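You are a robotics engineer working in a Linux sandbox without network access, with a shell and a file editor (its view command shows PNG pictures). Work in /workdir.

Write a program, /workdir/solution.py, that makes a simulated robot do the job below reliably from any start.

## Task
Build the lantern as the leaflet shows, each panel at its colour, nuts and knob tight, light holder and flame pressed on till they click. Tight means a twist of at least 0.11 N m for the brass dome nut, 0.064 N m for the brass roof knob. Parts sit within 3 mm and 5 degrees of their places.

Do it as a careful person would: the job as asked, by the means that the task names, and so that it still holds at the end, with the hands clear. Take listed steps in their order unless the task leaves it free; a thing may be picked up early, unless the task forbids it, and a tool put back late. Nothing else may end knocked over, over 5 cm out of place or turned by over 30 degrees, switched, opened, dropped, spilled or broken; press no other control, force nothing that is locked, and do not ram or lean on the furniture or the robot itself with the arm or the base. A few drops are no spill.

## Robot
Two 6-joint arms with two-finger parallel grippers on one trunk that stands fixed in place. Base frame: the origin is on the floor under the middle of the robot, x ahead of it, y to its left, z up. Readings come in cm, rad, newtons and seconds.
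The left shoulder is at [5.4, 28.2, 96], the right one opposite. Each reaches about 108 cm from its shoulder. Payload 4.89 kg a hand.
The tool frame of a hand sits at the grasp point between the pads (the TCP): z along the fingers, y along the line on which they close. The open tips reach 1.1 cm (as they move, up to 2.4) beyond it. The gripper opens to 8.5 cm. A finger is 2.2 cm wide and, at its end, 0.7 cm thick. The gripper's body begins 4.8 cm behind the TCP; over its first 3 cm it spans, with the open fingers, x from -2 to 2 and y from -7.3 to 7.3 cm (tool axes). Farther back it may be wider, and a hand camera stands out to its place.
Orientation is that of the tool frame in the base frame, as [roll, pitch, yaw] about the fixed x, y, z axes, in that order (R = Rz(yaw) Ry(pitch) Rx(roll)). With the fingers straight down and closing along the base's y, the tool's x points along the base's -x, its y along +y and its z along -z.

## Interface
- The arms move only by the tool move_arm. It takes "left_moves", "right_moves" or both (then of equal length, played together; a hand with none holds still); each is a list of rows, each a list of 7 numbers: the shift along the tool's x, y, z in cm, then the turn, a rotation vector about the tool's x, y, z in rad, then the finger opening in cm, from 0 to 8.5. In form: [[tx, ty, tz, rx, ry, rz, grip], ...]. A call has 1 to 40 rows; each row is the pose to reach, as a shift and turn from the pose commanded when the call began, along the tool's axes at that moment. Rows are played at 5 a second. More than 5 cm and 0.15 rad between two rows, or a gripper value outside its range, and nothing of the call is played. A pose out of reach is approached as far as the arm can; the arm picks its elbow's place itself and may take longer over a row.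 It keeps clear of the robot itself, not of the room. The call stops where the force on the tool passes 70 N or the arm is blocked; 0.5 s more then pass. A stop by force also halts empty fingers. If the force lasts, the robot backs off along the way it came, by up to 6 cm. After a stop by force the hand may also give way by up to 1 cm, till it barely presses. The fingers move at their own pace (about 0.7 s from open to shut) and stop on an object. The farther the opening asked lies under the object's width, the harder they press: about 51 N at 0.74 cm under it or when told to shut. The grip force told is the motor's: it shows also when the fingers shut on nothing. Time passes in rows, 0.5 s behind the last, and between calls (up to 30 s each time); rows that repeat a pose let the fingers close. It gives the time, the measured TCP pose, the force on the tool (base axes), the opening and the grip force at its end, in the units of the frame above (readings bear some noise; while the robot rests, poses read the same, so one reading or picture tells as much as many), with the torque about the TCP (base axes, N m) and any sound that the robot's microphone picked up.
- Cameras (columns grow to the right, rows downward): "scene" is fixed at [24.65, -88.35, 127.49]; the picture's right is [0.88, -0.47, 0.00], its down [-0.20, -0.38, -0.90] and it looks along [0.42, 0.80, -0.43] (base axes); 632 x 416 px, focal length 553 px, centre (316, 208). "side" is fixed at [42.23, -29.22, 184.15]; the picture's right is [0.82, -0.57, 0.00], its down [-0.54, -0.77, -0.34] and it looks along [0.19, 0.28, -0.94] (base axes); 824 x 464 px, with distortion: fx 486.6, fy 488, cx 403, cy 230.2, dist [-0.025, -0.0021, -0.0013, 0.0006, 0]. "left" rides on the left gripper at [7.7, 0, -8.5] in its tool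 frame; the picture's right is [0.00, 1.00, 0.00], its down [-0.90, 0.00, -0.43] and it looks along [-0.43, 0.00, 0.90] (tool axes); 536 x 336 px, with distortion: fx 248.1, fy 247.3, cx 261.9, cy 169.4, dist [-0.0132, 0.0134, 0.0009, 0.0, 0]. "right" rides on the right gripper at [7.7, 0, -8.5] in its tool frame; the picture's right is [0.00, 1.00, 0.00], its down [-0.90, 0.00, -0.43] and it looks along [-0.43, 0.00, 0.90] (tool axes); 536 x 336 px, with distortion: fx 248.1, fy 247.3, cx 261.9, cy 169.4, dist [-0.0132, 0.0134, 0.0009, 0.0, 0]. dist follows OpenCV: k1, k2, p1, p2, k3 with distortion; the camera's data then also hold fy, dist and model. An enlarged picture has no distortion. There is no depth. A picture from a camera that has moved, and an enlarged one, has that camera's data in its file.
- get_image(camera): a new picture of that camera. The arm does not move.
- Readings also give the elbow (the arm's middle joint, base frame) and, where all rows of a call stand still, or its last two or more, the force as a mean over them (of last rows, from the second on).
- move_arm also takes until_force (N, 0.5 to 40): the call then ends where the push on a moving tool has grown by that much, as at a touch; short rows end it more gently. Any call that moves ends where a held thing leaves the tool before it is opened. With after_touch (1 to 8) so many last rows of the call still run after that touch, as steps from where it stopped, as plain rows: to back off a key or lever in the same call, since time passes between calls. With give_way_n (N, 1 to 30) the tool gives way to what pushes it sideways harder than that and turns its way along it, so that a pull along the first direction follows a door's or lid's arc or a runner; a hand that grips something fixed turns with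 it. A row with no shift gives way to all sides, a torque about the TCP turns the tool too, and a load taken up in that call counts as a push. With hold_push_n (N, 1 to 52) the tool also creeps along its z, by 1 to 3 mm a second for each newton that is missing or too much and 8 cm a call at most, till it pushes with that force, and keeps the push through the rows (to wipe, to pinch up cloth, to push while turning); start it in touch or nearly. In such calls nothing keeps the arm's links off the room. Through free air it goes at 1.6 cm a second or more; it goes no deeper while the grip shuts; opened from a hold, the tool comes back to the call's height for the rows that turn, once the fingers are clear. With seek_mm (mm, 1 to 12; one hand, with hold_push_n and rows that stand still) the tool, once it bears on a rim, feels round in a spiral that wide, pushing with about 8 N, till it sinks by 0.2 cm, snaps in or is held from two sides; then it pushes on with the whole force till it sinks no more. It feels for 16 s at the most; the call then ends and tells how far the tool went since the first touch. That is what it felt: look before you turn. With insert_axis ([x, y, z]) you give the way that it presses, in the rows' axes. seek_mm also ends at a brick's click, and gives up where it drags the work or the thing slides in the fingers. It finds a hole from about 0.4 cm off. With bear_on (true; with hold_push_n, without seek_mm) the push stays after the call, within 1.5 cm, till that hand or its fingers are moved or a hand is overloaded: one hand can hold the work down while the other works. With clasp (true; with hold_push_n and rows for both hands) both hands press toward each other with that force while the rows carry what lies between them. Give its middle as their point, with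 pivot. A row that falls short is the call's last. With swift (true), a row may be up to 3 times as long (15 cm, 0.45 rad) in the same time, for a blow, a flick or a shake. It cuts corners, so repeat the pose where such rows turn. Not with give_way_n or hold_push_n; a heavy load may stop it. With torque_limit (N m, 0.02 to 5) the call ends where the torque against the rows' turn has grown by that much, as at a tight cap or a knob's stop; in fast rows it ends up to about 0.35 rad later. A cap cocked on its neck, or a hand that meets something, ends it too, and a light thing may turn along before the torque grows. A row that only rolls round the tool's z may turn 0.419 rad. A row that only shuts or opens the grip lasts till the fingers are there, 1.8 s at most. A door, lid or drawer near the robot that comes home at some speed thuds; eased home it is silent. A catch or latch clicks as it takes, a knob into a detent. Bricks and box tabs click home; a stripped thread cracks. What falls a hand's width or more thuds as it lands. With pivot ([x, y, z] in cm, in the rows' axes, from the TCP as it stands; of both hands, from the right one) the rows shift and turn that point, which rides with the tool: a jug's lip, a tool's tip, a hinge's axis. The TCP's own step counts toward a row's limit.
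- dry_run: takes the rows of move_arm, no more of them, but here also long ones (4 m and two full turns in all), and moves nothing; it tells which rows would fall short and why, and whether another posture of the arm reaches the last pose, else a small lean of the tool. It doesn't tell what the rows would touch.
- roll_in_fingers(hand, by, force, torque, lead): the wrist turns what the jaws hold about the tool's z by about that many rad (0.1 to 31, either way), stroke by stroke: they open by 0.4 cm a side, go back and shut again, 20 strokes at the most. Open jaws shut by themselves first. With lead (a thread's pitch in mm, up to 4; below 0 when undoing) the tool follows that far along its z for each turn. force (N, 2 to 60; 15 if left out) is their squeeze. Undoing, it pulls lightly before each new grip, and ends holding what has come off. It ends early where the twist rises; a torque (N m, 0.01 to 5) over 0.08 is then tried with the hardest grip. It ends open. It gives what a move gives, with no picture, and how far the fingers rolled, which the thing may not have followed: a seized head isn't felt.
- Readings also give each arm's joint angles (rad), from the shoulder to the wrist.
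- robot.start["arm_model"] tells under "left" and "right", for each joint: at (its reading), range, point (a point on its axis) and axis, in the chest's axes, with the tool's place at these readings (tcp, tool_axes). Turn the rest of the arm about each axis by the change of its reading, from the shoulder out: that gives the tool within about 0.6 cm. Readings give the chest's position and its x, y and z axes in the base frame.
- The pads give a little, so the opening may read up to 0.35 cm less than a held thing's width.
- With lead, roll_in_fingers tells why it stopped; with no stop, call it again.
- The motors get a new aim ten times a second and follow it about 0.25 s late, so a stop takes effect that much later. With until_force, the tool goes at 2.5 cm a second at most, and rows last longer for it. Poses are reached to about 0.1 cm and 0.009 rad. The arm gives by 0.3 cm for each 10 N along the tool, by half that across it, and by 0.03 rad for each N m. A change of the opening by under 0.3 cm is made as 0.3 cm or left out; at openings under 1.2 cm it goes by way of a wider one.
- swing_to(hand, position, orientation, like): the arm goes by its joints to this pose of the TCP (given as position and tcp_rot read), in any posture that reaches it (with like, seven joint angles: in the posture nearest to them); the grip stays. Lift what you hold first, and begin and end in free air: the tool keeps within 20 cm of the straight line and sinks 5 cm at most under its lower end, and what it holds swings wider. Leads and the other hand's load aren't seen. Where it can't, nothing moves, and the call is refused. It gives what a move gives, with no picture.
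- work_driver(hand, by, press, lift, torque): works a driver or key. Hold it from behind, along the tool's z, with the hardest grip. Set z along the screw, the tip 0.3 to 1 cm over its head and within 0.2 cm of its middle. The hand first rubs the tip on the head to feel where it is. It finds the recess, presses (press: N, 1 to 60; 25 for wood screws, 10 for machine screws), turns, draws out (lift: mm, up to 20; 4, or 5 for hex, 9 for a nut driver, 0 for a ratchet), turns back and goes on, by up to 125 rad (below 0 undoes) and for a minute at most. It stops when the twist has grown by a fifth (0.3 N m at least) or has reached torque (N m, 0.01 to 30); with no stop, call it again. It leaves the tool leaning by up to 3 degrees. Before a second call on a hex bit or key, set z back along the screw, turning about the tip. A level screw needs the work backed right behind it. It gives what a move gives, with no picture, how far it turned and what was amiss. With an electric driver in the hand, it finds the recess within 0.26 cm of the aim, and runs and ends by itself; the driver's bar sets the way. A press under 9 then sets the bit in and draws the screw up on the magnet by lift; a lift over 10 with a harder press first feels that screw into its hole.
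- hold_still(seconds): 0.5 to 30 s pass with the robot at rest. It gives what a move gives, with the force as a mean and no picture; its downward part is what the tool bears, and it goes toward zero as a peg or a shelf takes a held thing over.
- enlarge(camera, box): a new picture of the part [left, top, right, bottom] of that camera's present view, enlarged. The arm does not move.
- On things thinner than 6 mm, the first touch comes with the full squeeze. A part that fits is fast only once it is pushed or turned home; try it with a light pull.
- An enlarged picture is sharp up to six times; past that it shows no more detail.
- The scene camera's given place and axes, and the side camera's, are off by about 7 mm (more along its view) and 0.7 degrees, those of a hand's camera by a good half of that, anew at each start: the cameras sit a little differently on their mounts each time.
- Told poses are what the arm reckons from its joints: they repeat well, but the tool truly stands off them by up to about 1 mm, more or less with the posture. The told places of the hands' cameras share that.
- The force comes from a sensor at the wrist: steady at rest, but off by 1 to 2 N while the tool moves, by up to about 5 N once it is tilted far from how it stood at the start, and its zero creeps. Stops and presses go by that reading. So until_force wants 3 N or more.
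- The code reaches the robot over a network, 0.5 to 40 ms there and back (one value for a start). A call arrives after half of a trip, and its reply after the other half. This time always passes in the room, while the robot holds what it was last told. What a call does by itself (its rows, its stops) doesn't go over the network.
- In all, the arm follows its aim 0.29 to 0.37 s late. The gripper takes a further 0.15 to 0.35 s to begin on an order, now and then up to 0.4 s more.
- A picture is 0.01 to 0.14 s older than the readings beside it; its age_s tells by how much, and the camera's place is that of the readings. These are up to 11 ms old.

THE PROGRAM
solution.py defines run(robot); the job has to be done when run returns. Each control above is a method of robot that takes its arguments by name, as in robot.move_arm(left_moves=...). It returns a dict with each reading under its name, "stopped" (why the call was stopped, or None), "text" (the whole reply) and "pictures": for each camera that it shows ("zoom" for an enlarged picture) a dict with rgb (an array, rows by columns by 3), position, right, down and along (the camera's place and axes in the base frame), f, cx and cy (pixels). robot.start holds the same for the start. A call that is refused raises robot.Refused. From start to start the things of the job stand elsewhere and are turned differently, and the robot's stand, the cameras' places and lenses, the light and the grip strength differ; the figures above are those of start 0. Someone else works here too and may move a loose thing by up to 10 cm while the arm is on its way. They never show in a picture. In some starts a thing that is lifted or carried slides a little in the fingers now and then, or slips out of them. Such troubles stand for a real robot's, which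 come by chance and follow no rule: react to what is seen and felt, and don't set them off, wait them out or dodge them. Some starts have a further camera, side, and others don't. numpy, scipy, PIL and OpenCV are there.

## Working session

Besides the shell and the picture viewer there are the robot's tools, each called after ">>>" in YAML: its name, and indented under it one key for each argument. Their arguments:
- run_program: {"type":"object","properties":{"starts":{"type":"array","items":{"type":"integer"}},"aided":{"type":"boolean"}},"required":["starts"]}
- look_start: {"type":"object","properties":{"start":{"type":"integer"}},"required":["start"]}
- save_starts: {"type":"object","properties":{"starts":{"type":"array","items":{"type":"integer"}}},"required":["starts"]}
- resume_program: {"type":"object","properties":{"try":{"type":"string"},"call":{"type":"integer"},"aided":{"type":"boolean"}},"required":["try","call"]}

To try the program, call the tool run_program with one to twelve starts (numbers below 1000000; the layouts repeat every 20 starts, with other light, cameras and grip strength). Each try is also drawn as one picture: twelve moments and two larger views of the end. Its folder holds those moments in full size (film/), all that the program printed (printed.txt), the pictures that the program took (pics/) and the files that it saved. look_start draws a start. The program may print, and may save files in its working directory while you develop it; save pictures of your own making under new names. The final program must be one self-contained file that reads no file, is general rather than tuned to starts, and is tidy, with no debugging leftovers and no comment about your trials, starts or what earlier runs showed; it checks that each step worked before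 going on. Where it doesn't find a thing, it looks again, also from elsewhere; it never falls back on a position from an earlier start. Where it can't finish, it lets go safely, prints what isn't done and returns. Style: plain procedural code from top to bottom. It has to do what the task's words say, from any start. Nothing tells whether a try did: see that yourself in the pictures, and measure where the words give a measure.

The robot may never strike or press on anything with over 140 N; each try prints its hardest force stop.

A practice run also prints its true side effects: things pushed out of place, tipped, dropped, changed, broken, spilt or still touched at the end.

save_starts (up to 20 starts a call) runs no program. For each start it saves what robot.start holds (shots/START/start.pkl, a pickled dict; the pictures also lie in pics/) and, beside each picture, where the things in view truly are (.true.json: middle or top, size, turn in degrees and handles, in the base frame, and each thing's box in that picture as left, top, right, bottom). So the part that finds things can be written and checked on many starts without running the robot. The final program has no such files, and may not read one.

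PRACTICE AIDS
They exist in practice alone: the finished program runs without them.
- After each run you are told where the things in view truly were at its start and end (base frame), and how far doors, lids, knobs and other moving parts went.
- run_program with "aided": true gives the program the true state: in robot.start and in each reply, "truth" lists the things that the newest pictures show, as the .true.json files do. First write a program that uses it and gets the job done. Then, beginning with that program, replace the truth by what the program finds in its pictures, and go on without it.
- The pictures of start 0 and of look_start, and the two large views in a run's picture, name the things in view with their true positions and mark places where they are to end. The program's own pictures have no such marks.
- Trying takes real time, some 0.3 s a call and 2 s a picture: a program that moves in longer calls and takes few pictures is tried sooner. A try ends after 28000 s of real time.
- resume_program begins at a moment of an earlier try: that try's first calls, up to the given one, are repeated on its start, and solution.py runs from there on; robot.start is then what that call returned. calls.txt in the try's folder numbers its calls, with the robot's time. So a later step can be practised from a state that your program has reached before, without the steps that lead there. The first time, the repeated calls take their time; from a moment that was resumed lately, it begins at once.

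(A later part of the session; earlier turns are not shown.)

View /tmp/a.png

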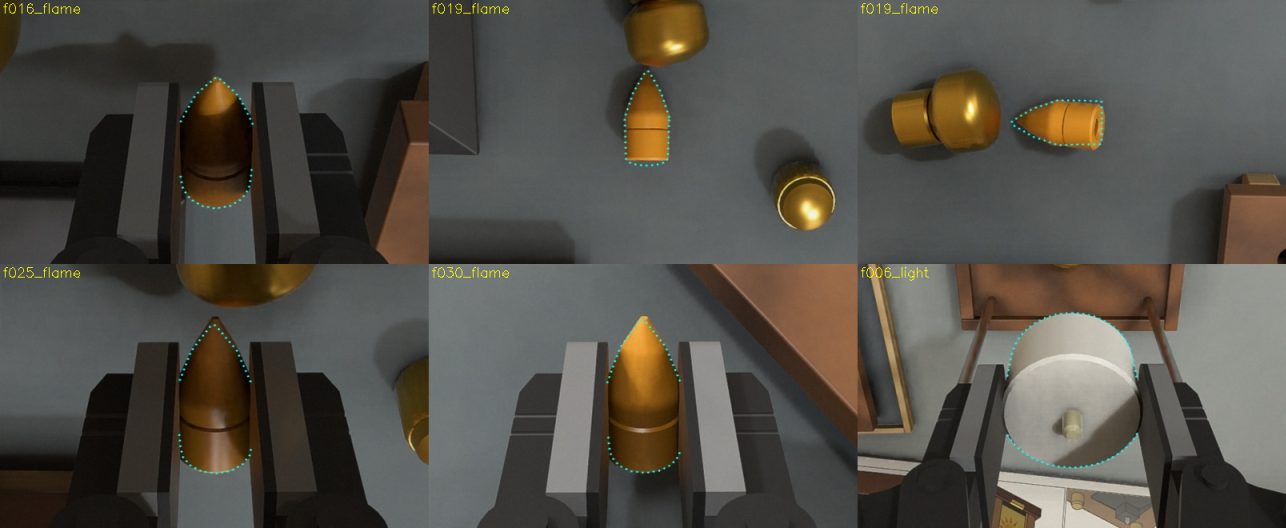

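```bash
cd /workdir && ls && wc -l src/*.py dev/*.py && cat build.sh && cat src/core.py src/motion.py
```

```text
__pycache__
build.sh
dev
mont.py
pics
resume.py
runs
shots
show.py
solution.py
src
start0
tab.py
tab.txt
   91 src/core.py
  123 src/detect.py
  351 src/handle.py
  118 src/motion.py
   72 src/parts.py
  103 src/steps.py
  196 src/vision.py
   19 dev/d1.py
    9 dev/ed.py
   20 dev/g1.py
   19 dev/g2.py
   34 dev/g3.py
   17 dev/kin.py
   67 dev/lib.py
    6 dev/m1.py
    6 dev/picmap.py
   80 dev/wrap.py
   37 dev/x1.py
   48 dev/x2.py
   28 dev/x3.py
   40 dev/x4.py
 1484 total
#!/bin/bash
# build.sh [dev main file]
cd /workdir; SRC="src/core.py src/motion.py src/vision.py src/parts.py src/detect.py src/handle.py src/steps.py"
if [ -n "$1" ]; then cat $SRC dev/wrap.py $1 > solution.py; else cat $SRC > solution.py; fi
python3 -m py_compile solution.py && (python3 -m pyflakes solution.py 2>/dev/null | head; wc -l solution.py)
"""Builds the printed lantern. Lengths are in cm, angles in rad, poses are 4 x 4 matrices in the base frame."""
import cv2
import numpy as np
from scipy.spatial import cKDTree
from scipy.spatial.transform import Rotation

QUARTER = np.pi / 2
UP = np.array([0.0, 0.0, 1.0])
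S = {}                                  # the robot, its latest readings and what has been found so far


class Trouble(Exception):
    """A step went wrong; it may be tried again."""


# ---------------------------------------------------------------- geometry

def vec(*a):
    return np.array(a, float)


def norm(v):
    return float(np.linalg.norm(v))


def unit(v):
    return np.asarray(v, float) / norm(v)


def wrap(a, period=2 * np.pi):
    return (a + period / 2) % period - period / 2


def rot(v):
    return cv2.Rodrigues(np.array(v, float))[0]


def rotvec(R):
    return Rotation.from_matrix(R).as_rotvec()


def rz(a):
    return rot([0, 0, a])


def frame(p=(0, 0, 0), R=np.eye(3)):
    T = np.eye(4)
    T[:3, :3], T[:3, 3] = R, p
    return T


def inv(T):
    return frame(-T[:3, :3].T @ T[:3, 3], T[:3, :3].T)


def apply(T, p):
    return np.asarray(p, float) @ T[:3, :3].T + T[:3, 3]


def bearing(v):
    return float(np.arctan2(v[1], v[0]))


def level(a):
    return vec(np.cos(a), np.sin(a), 0)


def raised(T, dz):
    return frame(T[:3, 3] + dz * UP, T[:3, :3])


def shifted(T, x):
    """T moved by x[:3] and turned by x[3:6] about its own origin, in the axes that T is given in."""
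    return frame(T[:3, 3] + x[:3], rot(x[3:6]) @ T[:3, :3])


def down(p, yaw=0.0, lean=0.0):
    """Tool pose with the fingers down and the camera facing along yaw; lean tips the fingers that way."""
    return frame(p, rz(yaw) @ np.diag([-1.0, 1.0, -1.0]) @ rot([0, -lean, 0]))


def box(x, y, z):
    """Corners of a box; each side is a range or a half-width."""
    sides = [s if np.ndim(s) else (-s, s) for s in (x, y, z)]
    return np.array([[a, b, c] for a in sides[0] for b in sides[1] for c in sides[2]], float)


def lathe(profile, at=(0, 0), sides=32):
    """Vertices of a round body from its (radius, height) pairs."""
    a = np.arange(sides) * 2 * np.pi / sides
    return np.concatenate([np.c_[at[0] + r * np.cos(a), at[1] + r * np.sin(a), np.full(sides, z)] for r, z in profile])


# ---------------------------------------------------------------- the arms

ARM_SPAN, WRIST_SIDE, WRIST_OFFSET, HAND_LENGTH, ROLL_LIMIT = 81.7, 13.4, 10.0, 24.2, 2.97


def note(reply):
    S['now'] = reply
    return reply


def tcp(hand):
    now = S['now']
    return frame(now[hand + '_position'], Rotation.from_euler('xyz', now[hand + '_tcp_rot']).as_matrix())


def opening(hand):
    return S['now'][hand + '_gripper_width']


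def force(hand):
    return vec(*S['now'][hand + '_force'])


def tip_reach(width):
    """How far the fingertips stand beyond the TCP at this opening."""
    return float(np.interp(width, (0, 1.5, 3, 4, 5, 6, 7, 8.5), (2.36, 2.40, 2.31, 2.22, 2.08, 1.87, 1.6, 1.06)))


def finger_shapes(width):
    """Convex pieces, in tool axes, that cover both fingers."""
    tip, y = tip_reach(width), width / 2
    pad = box(1.15, (y, y + 0.9), (tip - 3.9, tip + 0.05))
    link = np.r_[box(1.8, (y, y + 3.0), (tip - 4.5, tip - 3.6)), box(1.9, (0.5, 7.0), (-8, -7))]
    return [piece * (1, side, 1) for piece in (pad, link) for side in (1, -1)]


def posture(hand, T):
    """For a tool pose: how much reach the arm has left, the arm's heading, and the wrist's roll."""
    side = 1 if hand == 'right' else -1
    wrist = T[:3, 3] - HAND_LENGTH * T[:3, 2] - S['shoulder', hand]
    heading = bearing(wrist) - side * np.arcsin(min(1.0, WRIST_SIDE / norm(wrist[:2])))
    axis = np.cross(T[:3, 2], level(heading + QUARTER))
    if norm(axis) < 0.35:
        return -10.0, heading, 0.0
    axis = unit(axis)
    joint = wrist - WRIST_OFFSET * axis
    roll = np.arctan2(-axis @ T[:3, 1], -axis @ T[:3, 0])
    return ARM_SPAN - np.hypot(joint @ level(heading), joint[2]), heading, roll


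def reachable(hand, *poses, spare=0.3):
    return all(slack > spare and abs(roll) < ROLL_LIMIT for slack, _, roll in (posture(hand, T) for T in poses))


def swing_and_yaw(T):
    axis = np.cross(-UP, T[:3, 2])
    swing = axis * np.arctan2(norm(axis), -T[2, 2]) / max(norm(axis), 1e-9)
    return swing, bearing(-rot(-swing) @ T[:3, 0])


def between(hand, A, B, step, turn):
    """Poses along the straight way from A to B; the wrist rolls the way round that its joint allows."""
    (swing_a, yaw_a), (swing_b, yaw_b) = swing_and_yaw(A), swing_and_yaw(B)
    allowed = sum(posture(hand, B)[1:]) - sum(posture(hand, A)[1:])
    spin = allowed + wrap(yaw_b - yaw_a - allowed)
    n = int(np.ceil(max(1.0, norm(B[:3, 3] - A[:3, 3]) / step, (abs(spin) + norm(swing_b - swing_a)) / turn)))
    return [frame(A[:3, 3] + t * (B[:3, 3] - A[:3, 3]),
                  rot(swing_a + t * (swing_b - swing_a)) @ down((0, 0, 0), yaw_a + t * spin)[:3, :3])
            for t in np.arange(1, n + 1) / n]


def play(hand, poses, **options):
    """One move_arm call through these poses. Keeps track of the pose that is commanded afterwards."""
    start = S['aim', hand]
    steps = [inv(start) @ T for T in poses]
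    rows = [[float(x) for x in (*D[:3, 3], *rotvec(D[:3, :3]), S['grip', hand])] for D in steps]
    reply = note(S['robot'].move_arm(**{hand + '_moves': rows}, **options))
    now, aim = tcp(hand), poses[-1]
    way = aim[:3, 3] - start[:3, 3]
    if reply['stopped'] and norm(way) > 1e-3:
        aim = frame(start[:3, 3] + unit(way) * ((now[:3, 3] - start[:3, 3]) @ unit(way)), aim[:3, :3])
    if norm(now[:3, 3] - aim[:3, 3]) > (0.15 if norm(force(hand)) < 2.5 and not options else 0.6):
        aim = frame(now[:3, 3], aim[:3, :3])
    S['aim', hand] = now if norm(rotvec(now[:3, :3].T @ aim[:3, :3])) > 0.04 else aim
    return reply


def go(hand, *targets, grip=None, step=4.0, turn=0.14):
    """Moves through free air, by straight lines, from target to target."""
    if grip is not None:
        S['grip', hand] = grip
    poses = [S['aim', hand]]
    for T in targets:
        poses += between(hand, poses[-1], T, step, turn) + [T]
    poses = poses[1:]
    while poses:
        turned = [norm(rotvec(S['aim', hand][:3, :3].T @ T[:3, :3])) > 2.9 for T in poses[:40]]
        n = turned.index(True) if any(turned) else len(turned)
        reply = play(hand, poses[:n])
        if reply['stopped']:
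            raise Trouble('the %s hand was stopped on its way: %s' % (hand, reply['stopped']))
        poses = poses[n:]
    if norm(tcp(hand)[:3, 3] - targets[-1][:3, 3]) > 1.0:
        raise Trouble('the %s hand did not get where it was sent' % hand)


def begin(robot):
    S.clear()
    S['robot'] = robot
    start = note(robot.start)
    for hand in ('left', 'right'):
        S['aim', hand], S['grip', hand], S['held', hand] = tcp(hand), 8.5, None
        S['shoulder', hand] = vec(*start['chest position']) + start['arm_model'][hand]['point'][0]
        S['lens', hand] = as_view(hand, start['pictures'][hand])
        S['mount', hand] = inv(tcp(hand)) @ S['lens', hand]['told']
        S['fix', hand] = np.eye(4)
```

```bash
cd /workdir && cat src/vision.py src/parts.py
```

```text
# ---------------------------------------------------------------- pictures and outline fitting

def as_view(camera, picture):
    axes = np.array([picture['right'], picture['down'], picture['along']], float).T
    told = frame(picture['position'], Rotation.from_matrix(axes).as_matrix())
    return {'camera': camera, 'told': told, 'f': picture['f'], 'centre': vec(picture['cx'], picture['cy']) - 0.5,
            'rgb': np.asarray(picture['rgb'], np.float32)}


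def look(hand, target=None, radius=None, past_load=True):
    """A picture from a hand's camera: all of its view, or enlarged to show this radius round the target."""
    lens = S['lens', hand]
    height, width = lens['rgb'].shape[:2]
    window = [0, 0, width, height]
    if target is not None:
        q = apply(inv(tcp(hand) @ S['mount', hand] @ S['fix', hand]), target)
        half = np.clip(radius * lens['f'] / max(q[2], 1.0), height / 12, height / 2) * vec(width / height, 1)
        middle = np.clip(to_pixels(lens, q), half, (width, height) - half)
        window = [int(round(c)) for c in (*(middle - half), *(middle + half))]
    view = as_view(hand, S['robot'].enlarge(camera=hand, box=window)['pictures']['zoom'])
    view['tool'] = view['told'] @ inv(S['mount', hand])
    hiding = finger_shapes(opening(hand))
    if past_load and S['held', hand]:
        kind, H = S['held', hand]
        hiding += [apply(H, piece) for piece in pieces_of(kind)]
    view['fingers'] = [apply(inv(eye(view)) @ view['tool'], piece) for piece in hiding]
    return view


def eye(view):
    """True pose of the camera that took this view."""
    return view['told'] @ S['fix', view['camera']]


def to_pixels(view, q):
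    return q[..., :2] / np.maximum(q[..., 2:], 0.5) * view['f'] + view['centre']


def project(view, p):
    return to_pixels(view, apply(inv(eye(view)), p))


def on_level(view, uv, z):
    """Where the rays through these pixels meet the level plane at height z."""
    E = eye(view)
    xy = (np.asarray(uv, float) - view['centre']) / view['f']
    ray = np.concatenate([xy, np.ones_like(xy[..., :1])], -1) @ E[:3, :3].T
    return E[:3, 3] + ray * ((z - E[2, 3]) / np.minimum(ray[..., 2:], -1e-3))


HUES = {'wood': (44, 14, 0.11), 'orange': (64, 5, 0.22), 'brass': (75, 11, 0.22), 'yellow': (76, 12, 0.15),
        'green': (115, 28, 0.1), 'pink': (-5, 18, 0.1), 'blue': (-155, 35, 0.08)}     # hue, its spread, least strength


def ramp(x, low, high):
    return np.clip((x - low) / (high - low), 0, 1)


def tints(view):
    """Log brightness and two log colour ratios of each pixel."""
    r, g, b = cv2.split(np.log(cv2.GaussianBlur(view['rgb'], (0, 0), 0.8) + 10))
    return cv2.merge([(r + g + b) / 3, r - g, g - b])


def likeness(view, surface):
    """Two pictures: one in which this kind of surface is higher than its surroundings, and where the colour suits it."""
    if surface not in view:
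        light, u, v = cv2.split(tints(view) - S['grey', view['camera']])
        colour = np.hypot(u, v)
        if surface == 'hole':
            view[surface] = -light, np.ones_like(light)
        elif surface in ('white', 'black'):
            view[surface] = light * (1.2 if surface == 'white' else -2.0), ramp(colour, 0.3, 0.15)
        else:
            hue, width, faint = HUES[surface]
            off = np.abs(wrap(np.degrees(np.arctan2(v, u)) - hue, 360))
            bright = ramp(light + (2 * u + v) / 3, -0.1, 0.2) if surface == 'orange' else 1.0
            view[surface] = [ramp(colour, faint, 2 * faint) * ramp(off, width + min(width, 7), width) * bright] * 2
    return view[surface]


def channel(view, surface):
    """A picture in which the edges of this kind of surface show as steps."""
    if 'edges' not in view:
        r, g, b = cv2.split(cv2.GaussianBlur(view['rgb'], (0, 0), 0.8))
        light = 0.5 * np.log((r + g + b) / 3 + 12)
        warm, gold = (r - b) / (r + b + 16), (g - b) / (g + b + 16)
        view['edges'] = {'black': -light, 'hole': -light, 'wood': warm, 'brass': gold, 'orange': gold,
                         'any': cv2.merge([light, warm, gold])}
    return view['edges'].get(surface, view['edges']['any'])


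def sample(image, uv):
    uv = np.asarray(uv, np.float32)
    return cv2.remap(image, uv[..., 0], uv[..., 1], cv2.INTER_LINEAR, borderMode=cv2.BORDER_REPLICATE)


def hull(uv):
    return cv2.convexHull(uv.astype(np.float32), returnPoints=False)[:, 0]


def inside(polygon, uv, margin):
    edge = np.roll(polygon, -1, 0) - polygon
    normal = np.c_[edge[:, 1], -edge[:, 0]] / (np.linalg.norm(edge, axis=1)[:, None] + 1e-9)
    return (uv @ normal.T - (polygon * normal).sum(1)).max(1) < margin


def outline(view, pieces, covers, T, spacing=4.0):
    """Points, in the part's frame, along the visible outline of convex pieces, with their outward picture normals."""
    def polygon(vertices):
        uv = to_pixels(view, apply(T, vertices))
        order = hull(uv)
        return vertices[order], uv[order], apply(T, vertices[order])[:, 2]

    shapes = [polygon(p) for p in pieces]
    masks = [polygon(p)[1] for p in covers]
    height, width = view['rgb'].shape[:2]
    points, normals = [np.zeros((0, 3))], [np.zeros((0, 2))]
    for i, (P, uv, depth) in enumerate(shapes):
        edge = np.roll(uv, -1, 0) - uv
        length = np.linalg.norm(edge, axis=1) + 1e-9
        end = np.cumsum(length)
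        s = np.arange(spacing / 2, end[-1], max(spacing, end[-1] / 300))
        k = np.searchsorted(end, s)
        t = (1 - (end[k] - s) / length[k])[:, None]
        j = (k + 1) % len(P)
        at = uv[k] + t * edge[k]
        t = t * depth[k, None] / (t * depth[k, None] + (1 - t) * depth[j, None])
        keep = (at > 4).all(1) & (at < (width - 5, height - 5)).all(1)
        for other in masks + [shape[1] for n, shape in enumerate(shapes) if n != i]:
            keep &= ~inside(other, at, 2.0)
        points.append((P[k] + t * (P[j] - P[k]))[keep])
        normals.append((np.c_[edge[k, 1], -edge[k, 0]] / length[k, None])[keep])
    return np.concatenate(points), np.concatenate(normals)


def edge_profiles(view, name, uv, normals, reach):
    """Strength of the step from inside to outside, at each offset along each normal."""
    stride = max(1.0, reach / 14)
    t = np.arange(-np.ceil(reach / stride) - 2, np.ceil(reach / stride) + 3) * stride
    line = uv[:, None] + normals[:, None] * t[None, :, None]
    side = 1.3 * normals[:, None, ::-1] * (1, -1)
    value = sum(sample(channel(view, name), line + k * side) for k in (-1, 0, 1)) / 3
    step = (value[:, :-4] + 2 * value[:, 1:-3] - 2 * value[:, 3:-1] - value[:, 4:]) / 3
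    return t[2:-2], np.linalg.norm(step, axis=2) if step.ndim == 3 else step


def edge_offsets(view, name, uv, normals, reach):
    t, step = edge_profiles(view, name, uv, normals, reach)
    k = np.argmax((np.maximum(step, 0) ** 0.7 * np.exp(-(t / reach) ** 2))[:, 1:-1], 1) + 1
    rows = np.arange(len(k))
    for _ in range(2):
        k = np.clip(k + np.argmax([step[rows, k + d] for d in (-1, 0, 1)], 0) - 1, 1, len(t) - 2)
    a, b, c = (step[rows, k + d] for d in (-1, 0, 1))
    peak = (b >= a) & (b >= c)
    return t[k] + np.clip((a - c) / (2 * np.minimum(a - 2 * b + c, -1e-6)), -0.5, 0.5) * (t[1] - t[0]), b * peak


def fit(model, place, spread, views, reaches=(0.4, 0.25, 0.15, 0.08, 0.05), x=None):
    """Fits parameters x, so that the model at place(x, view), in camera axes, lies on the edges in the views.

    spread is how far each parameter is expected from zero. Returns x and the share of the outline that lies on an edge.
    """
    spread = np.asarray(spread, float)
    x = np.zeros(len(spread)) if x is None else np.array(x, float)
    share = 0.0
    for reach in reaches:
        J, miss, weight, tolerance = [], [], [], []
        for view in views:
            T = place(x, view)
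            nudged = [place(x + 1e-4 * e, view) for e in np.eye(len(x))]
            hands = [apply(inv(T), cover) for cover in view.get('fingers', [])]
            for name, pieces, covers in model:
                P, N = outline(view, pieces, covers + hands, T)
                if len(P) < 3:
                    continue
                q = apply(T, P)
                uv = to_pixels(view, q)
                scale = view['f'] / np.median(q[:, 2])
                offset, strength = edge_offsets(view, name, uv, N, max(3.0, reach * scale))
                J.append(np.stack([((to_pixels(view, apply(M, P)) - uv) * N).sum(1) / 1e-4 for M in nudged], 1) / scale)
                miss.append(offset / scale)
                weight.append(np.clip((strength - 0.02) / 0.08, 0, 1))
                tolerance.append(np.full(len(P), max(0.025, 1.2 / scale)))
        if not J:
            return x, 0.0
        J, miss, weight, tolerance = map(np.concatenate, (J, miss, weight, tolerance))
        dx = np.zeros(len(x))
        for width in np.geomspace(reach, reach / 5, 6):
            w = weight / (1 + ((miss - J @ dx) / np.maximum(width, tolerance / 2)) ** 2) ** 2 / (2 * tolerance) ** 2
            dx = np.linalg.solve(J.T @ (J * w[:, None]) + np.diag(spread ** -2.0), J.T @ (w * miss) - x / spread ** 2)
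        x = x + dx
        share = float(np.mean((np.abs(miss - J @ dx) < tolerance) * np.minimum(1, 3 * weight)))
    return x, share


# ---------------------------------------------------------------- the parts
# A model is a list of (surface, convex pieces, pieces that hide them); z runs up from the part's foot.

TABLE, TRAY = 74.0, 74.6                                    # about where things stand
BASE_FLOOR, ROD_TOP, POST_HEIGHT, PANEL_HEIGHT = 1.7, 15.7, 12.0, 11.9
CORNERS = [vec(5, 5, 0), vec(5, -5, 0), vec(-5, 5, 0), vec(-5, -5, 0)]
SIDES = {'blue': 0.0, 'pink': QUARTER, 'yellow': np.pi, 'green': -QUARTER}      # where each colour's tab faces
RODS = [lathe([(0.3, BASE_FLOOR), (0.3, ROD_TOP)], c, 8) for c in CORNERS]


def turned(piece, a):
    return piece @ rz(a).T


def standing(turns=1, span=2 * np.pi):
    return [frame(R=rz(a)) for a in np.arange(turns) * span / turns]


def lying(model, tilt=0.0, turns=16):
    """Poses of a part on its side, its head raised by tilt."""
    R = rot([0, QUARTER - tilt, 0])
    low = min((piece @ R.T)[:, 2].min() for _, pieces, _ in model for piece in pieces)
    return [T @ frame(-low * UP, R) for T in standing(turns)]


def part_models():
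    tab = np.r_[box((6.22, 7.03), 2.0, (2.25, 2.25)), box((7.03, 7.03), 2.0, (1.5, 1.5))]
    top = (POST_HEIGHT, POST_HEIGHT)
    notches = [box((0.5, 1.3), 0.3, top), box(0.3, (-1.3, -0.5), top)]
    models = {
        'base': [('wood', [box(7, 7, (0.4, 2.22))], RODS)] + [(c, [turned(tab, a)], RODS) for c, a in SIDES.items()],
        'holder': [('brass', [lathe([(2.26, 1.3)])], []), ('hole', [lathe([(0.47, 0.3)], sides=16)], [])],
        'light': [('white', [lathe([(1.9, 0), (1.9, 2.3), (1.82, 2.38)])], [])],
        'flame': [('orange', [lathe([(0.62, 0), (0.62, 0.85), (0.65, 1.25), (0.4, 2.0), (0.05, 2.6)], sides=16)], [])],
        'post': [('wood', [box(1.1, 1.1, (0, POST_HEIGHT))], notches),
                 ('hole', [lathe([(0.32, POST_HEIGHT)], sides=16), box((0.59, 1.1), 0.21, top),
                           box(0.21, (-1.1, -0.59), top)], [box((1, 1.3), 0.4, top), box(0.4, (-1.3, -1), top)])],
        'frame': [('wood', [turned(box((3.19, 7), 7, (0, 1)), a) for a in SIDES.values()], []),
                  ('hole', [lathe([(0.35, 1)], c, 16) for c in CORNERS], [])],
        'nut': [('brass', [lathe([(0.876, 0), (0.876, 1.2), (0.75, 1.53), (0.4, 1.72), (0.05, 1.8)], sides=24)], [])],
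        'roof': [('black', [np.r_[box(3.69, 3.69, (0.74, 0.98)), box(1.18, 1.18, (2.75, 2.75))],
                            box(1.18, 1.18, (2.75, 3.96))], [])],
        'knob': [('brass', [lathe([(0.76, 0), (0.76, 1.06)], sides=24),
                            lathe([(0.7, 1.15), (1.1, 1.5), (1.1, 2.4), (0.9, 2.7), (0.55, 2.85)], sides=24)], [])]}
    models.update({colour: [(colour, [box(0.15, 4.3, (0, PANEL_HEIGHT))], [])] for colour in SIDES})
    return models


MODELS = part_models()
UNSEEN = {'holder': [lathe([(2.25, 0), (2.25, 1.38)])], 'roof': [box(3.1, 3.1, (0, 0.74)), lathe([(0.28, 3.96), (0.28, 4.85)], sides=8)],
          'light': [lathe([(0.25, 2.38), (0.25, 3.05)], sides=8)]}      # pieces whose outline is of no use
RESTS = {'base': standing(36), 'holder': standing(), 'light': standing(), 'post': standing(24),
         'frame': standing(12, QUARTER), 'roof': standing(9, QUARTER),
         'flame': standing() + lying(MODELS['flame']), 'nut': standing() + lying(MODELS['nut'], turns=12),
         'knob': standing() + lying(MODELS['knob'], 0.19), **{colour: standing(24, np.pi) for colour in SIDES}}
GRAIN = {'base': 0.35, 'frame': 0.25, 'roof': 0.3, 'holder': 0.2, 'light': 0.2, 'post': 0.15, 'nut': 0.12, 'knob': 0.12,
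         'flame': 0.12, **dict.fromkeys(SIDES, 0.35)}      # the detail at which each part is searched for


def pieces_of(kind):
    return [piece for _, pieces, _ in MODELS[kind] for piece in pieces] + UNSEEN.get(kind, [])


def corners_of(kind):
    return np.concatenate(pieces_of(kind))


def middle(kind, T):
    points = corners_of(kind)
    return apply(T, (points.min(0) + points.max(0)) / 2)
```

```bash
cd /workdir && cat src/detect.py src/steps.py
```

```text
# ---------------------------------------------------------------- finding parts in a picture

def paint(shape, polygons):
    mask = np.zeros(shape, np.uint8)
    for uv in polygons:
        cv2.fillConvexPoly(mask, np.round(uv[hull(uv)] * 8).astype(np.int32), 1, shift=3)
    return mask


def seen(view, points):
    """Pixels of these points, and which of them are in the picture and not behind a finger."""
    if 'open' not in view:
        view['open'] = 1 - paint(view['rgb'].shape[:2], [to_pixels(view, piece) for piece in view['fingers']])
        view['open'][[0, -1]] = view['open'][:, [0, -1]] = 0
    uv = project(view, points)
    return uv, sample(view['open'], np.clip(uv, -9, 9999))


def ground(centre, half, grain, z):
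    """A level grid of points; columns run along x and rows along y."""
    n = int(half / grain)
    x, y = np.meshgrid(*[c + grain * np.arange(-n, n + 1) for c in centre[:2]])
    return np.dstack([x, y, np.full_like(x, z)])


def table_grey(views):
    """The tints of the bare table, which is the lighter of the common greys in front of the robot."""
    values = []
    for view in views:
        uv, valid = seen(view, ground((72, view['told'][1, 3]), 16, 0.5, TABLE))
        values.append(sample(tints(view), uv)[valid > 0])
    values = np.concatenate(values)
    tint = np.zeros(2)
    for spread in (0.2, 0.1, 0.06):
        greys = values[np.linalg.norm(values[:, 1:] - tint, axis=1) < spread]
        tint = np.median(greys[:, 1:], 0)
    return np.float32([np.percentile(greys[:, 0], 75), *tint])


def match(view, kind, rests, half):
    """Scores the part's silhouette in each of these poses, shifted by up to half. Returns the best (score, pose) pairs."""
    grain, lens, centre = GRAIN[kind], eye(view)[:3, 3], middle(kind, rests[-1])
    z = centre[2]

    def flat(piece, T):
        ray = apply(T, piece) - lens
        return (lens[:2] + ray[:, :2] * (z - lens[2]) / np.minimum(ray[:, 2:], -1.0) - centre[:2]) / grain

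    extent = np.concatenate([flat(corners_of(kind), T) for T in rests])
    if np.abs(extent).max() > 150:
        return []
    low, n = np.floor(extent.min(0)) - 6, int(half / grain)
    width, height = (np.ceil(extent.max(0)) + 7 - low).astype(int)
    x, y = np.meshgrid(centre[0] + grain * (low[0] + np.arange(-n, width + n)), centre[1] + grain * (low[1] + np.arange(-n, height + n)))
    uv, valid = seen(view, np.dstack([x, y, np.full_like(x, z)]))
    valid = valid.astype(np.float32)
    maps = []
    for surface, _, _ in MODELS[kind]:
        value, suits = (sample(image, uv) for image in likeness(view, surface))
        maps.append([valid, valid * value, valid * value ** 2, valid * suits])

    def means(planes, mask):
        count, *sums = (cv2.matchTemplate(plane, mask.astype(np.float32), cv2.TM_CCORR) for plane in planes)
        return count / max(mask.sum(), 1), *(total / (count + 1e-3) for total in sums)

    def score(layer, T):
        surface, pieces, _ = MODELS[kind][layer]
        body = paint((height, width), [flat(piece, T) - low for piece in pieces])
        ring = cv2.dilate(body, cv2.getStructuringElement(cv2.MORPH_ELLIPSE, (5, 5) if surface == 'hole' else (9, 9))) - body
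        (in_view, a, a2, suits), (ring_in_view, b, b2) = means(maps[layer], body), means(maps[layer][:3], ring)
        scatter = np.sqrt(np.maximum(2 * (a2 + b2) - (a + b) ** 2, 0) + 0.3 ** 2)
        return (a - b) / scatter * ramp(suits, 0.1, 0.7) * ramp(np.minimum(in_view, ring_in_view), 0.3, 0.85)

    if max(score(0, T).max() for T in rests[::len(rests) // 3 + 2]) < 0.25:
        return []
    scores = [np.mean([score(layer, T) for layer in range(len(maps))], 0) for T in rests]
    best, which = np.max(scores, 0), np.argmax(scores, 0)
    peaks = np.argwhere((best == cv2.dilate(best, np.ones((7, 7), np.uint8))) & (best > 0.3))
    return [(float(best[i, j]), frame(grain * vec(j - n, i - n, 0)) @ rests[which[i, j]]) for i, j in peaks]


def rests_at(kind, p):
    """The ways in which a part can rest with its middle over p."""
    return [frame(p - middle(kind, T) * (1, 1, 0)) @ T for T in RESTS[kind]]


def detect(view, kind, centre, radius):
    """Places within radius of centre where the view seems to show this part, the likeliest first."""
    cell = 8.0 if GRAIN[kind] < 0.2 else 12.0
    cells = ground(centre, radius + cell / 2, cell, {'base': TABLE, 'frame': TRAY + 1}.get(kind, TRAY))
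    found = [f for c in cells[seen(view, cells)[1] > 0] for f in match(view, kind, rests_at(kind, c), cell / 2 + 0.5)]
    kept = []
    for score, T in sorted(found, key=lambda f: -f[0]):
        if all(norm(middle(kind, T) - middle(kind, other)) > 10 * GRAIN[kind] for _, other in kept):
            kept.append((score, T))
    return kept


def measure(kind, guess, views, spread, reaches=(0.4, 0.25, 0.15, 0.08, 0.05)):
    """Refines a part's pose; spread gives the expected shifts and turns about its middle. Returns (share, pose)."""
    pivot = frame(middle(kind, guess))
    rest = inv(pivot) @ guess
    x, share = fit(MODELS[kind], lambda x, view: inv(eye(view)) @ shifted(pivot, x) @ rest, spread, views, reaches)
    return share, shifted(pivot, x) @ rest


def room(view, centre, half, own=None):
    """A function that gives, for points near centre, the distance to anything in the view that is not bare top."""
    grain = half / 80
    grid = ground(centre, half, grain, centre[2])
    uv, valid = seen(view, grid)
    light, u, v = cv2.split(sample(tints(view) - S['grey', view['camera']], uv))
    taken = (np.hypot(u, v) > 0.17) | (light > 0.3) | (valid == 0)
    if own is not None:
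        mine = paint(view['open'].shape, [project(view, apply(own[1], piece)) for piece in pieces_of(own[0])])
        taken &= cv2.dilate(sample(mine, uv), np.ones((5, 5), np.uint8)) == 0
    taken = cv2.morphologyEx(taken.astype(np.uint8), cv2.MORPH_OPEN, np.ones((2, 2), np.uint8))
    if 'roof' in S['loose'] and not (own and own[0] == 'roof'):
        taken |= paint(taken.shape, [(apply(S['loose']['roof'], corners_of('roof')) - grid[0, 0])[:, :2] / grain])
    distance = cv2.distanceTransform(1 - taken, cv2.DIST_L2, 5) - cv2.distanceTransform(taken, cv2.DIST_L2, 5)
    return lambda points: grain * sample(distance, (points[None, :, :2] - grid[0, 0, :2]) / grain)[0]


# ---------------------------------------------------------------- the lantern

def lantern_yaw():
    return bearing(S['base'][:3, 0])


def on_base(z, xy=(0, 0, 0)):
    return S['base'] @ frame(xy + z * UP)


def flatten(T):
    return frame(T[:3, 3], rz(bearing(T[:3, 0])))


def find_base():
    S['base'] = flatten(locate('right', 'base')[0])


def sight(kind, place, radius, yaw):
    """Measures a part of the lantern from two sides; place() says where it should be."""
    for attempt in range(3):
        expected = place()
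        views = look_twice('right', on_base(0)[:3, 3], [(middle(kind, expected), radius)], yaw)
        share, T = measure(kind, expected, views, FIRM)
        if share > 0.45 and (attempt or norm(T[:3, 3] - expected[:3, 3]) < 0.4):
            return flatten(T)
        find_base()
    raise Trouble('the %s on the lantern is not to be seen' % kind)


def hover(foot, yaw, gap):
    """Brings the foot of a round load to gap above this point."""
    H = check_hold('right')
    G = down((0, 0, 0), yaw)
    G[:3, 3] = foot + gap * UP - apply(G @ H, (0, 0, 0))
    travel('right', raised(G, 1.0))
    lower('right', 1.0)
    settle('right', G)


def press(push):
    """Pushes down, and tells whether something clicked."""
    reply = play('right', [S['aim', 'right']] * 12, hold_push_n=push)
    ease('right')
    return 'heard' in reply['text']


def put_holder():
    fetch('holder')
    S['base'] = sight('base', lambda: on_base(0), 10, lantern_yaw())
    hover(on_base(2.2)[:3, 3], lantern_yaw(), 0.5)
    lower('right', 1.3, 5.0, 0.15)
    press(45)
    let_go('right')
    rise('right')


def put_light():
    fetch('light')
    T = sight('holder', lambda: on_base(BASE_FLOOR), 4, lantern_yaw())
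    hover(T[:3, 3] + 1.38 * UP, lantern_yaw(), 0.4)
    lower('right', 1.8, 4.0, 0.2)
    let_go('right')
    rise('right')


def put_flame():
    fetch('flame')
    T = sight('light', lambda: on_base(2.15), 3.5, lantern_yaw())
    hover(T[:3, 3] + 3.05 * UP, lantern_yaw(), 0.4)
    lower('right', 1.4, 5.0, 0.15)
    press(45)
    let_go('right')
    rise('right')


def back_off(hand):
    """Takes a hand out of the way; it opens unless it carries something."""
    if not S['held', hand] and S['grip', hand] < opening(hand):
        let_go(hand)
    rise(hand)


def persist(step, *arguments):
    """Does a step, and starts it again when it goes wrong."""
    for tries_left in range(5, -1, -1):
        try:
            return step(*arguments)
        except Trouble:
            if not tries_left:
                raise
            back_off('right')
            back_off('left')


def prepare(robot):
    begin(robot)
    S.update(skyline=TABLE + ROD_TOP, built=[], loose={})
    park('left')
    S['base'] = calibrate('right', 'base')
    S['leaflet'] = S['base'][:3, 3] + (14.5, 0, 0)
```

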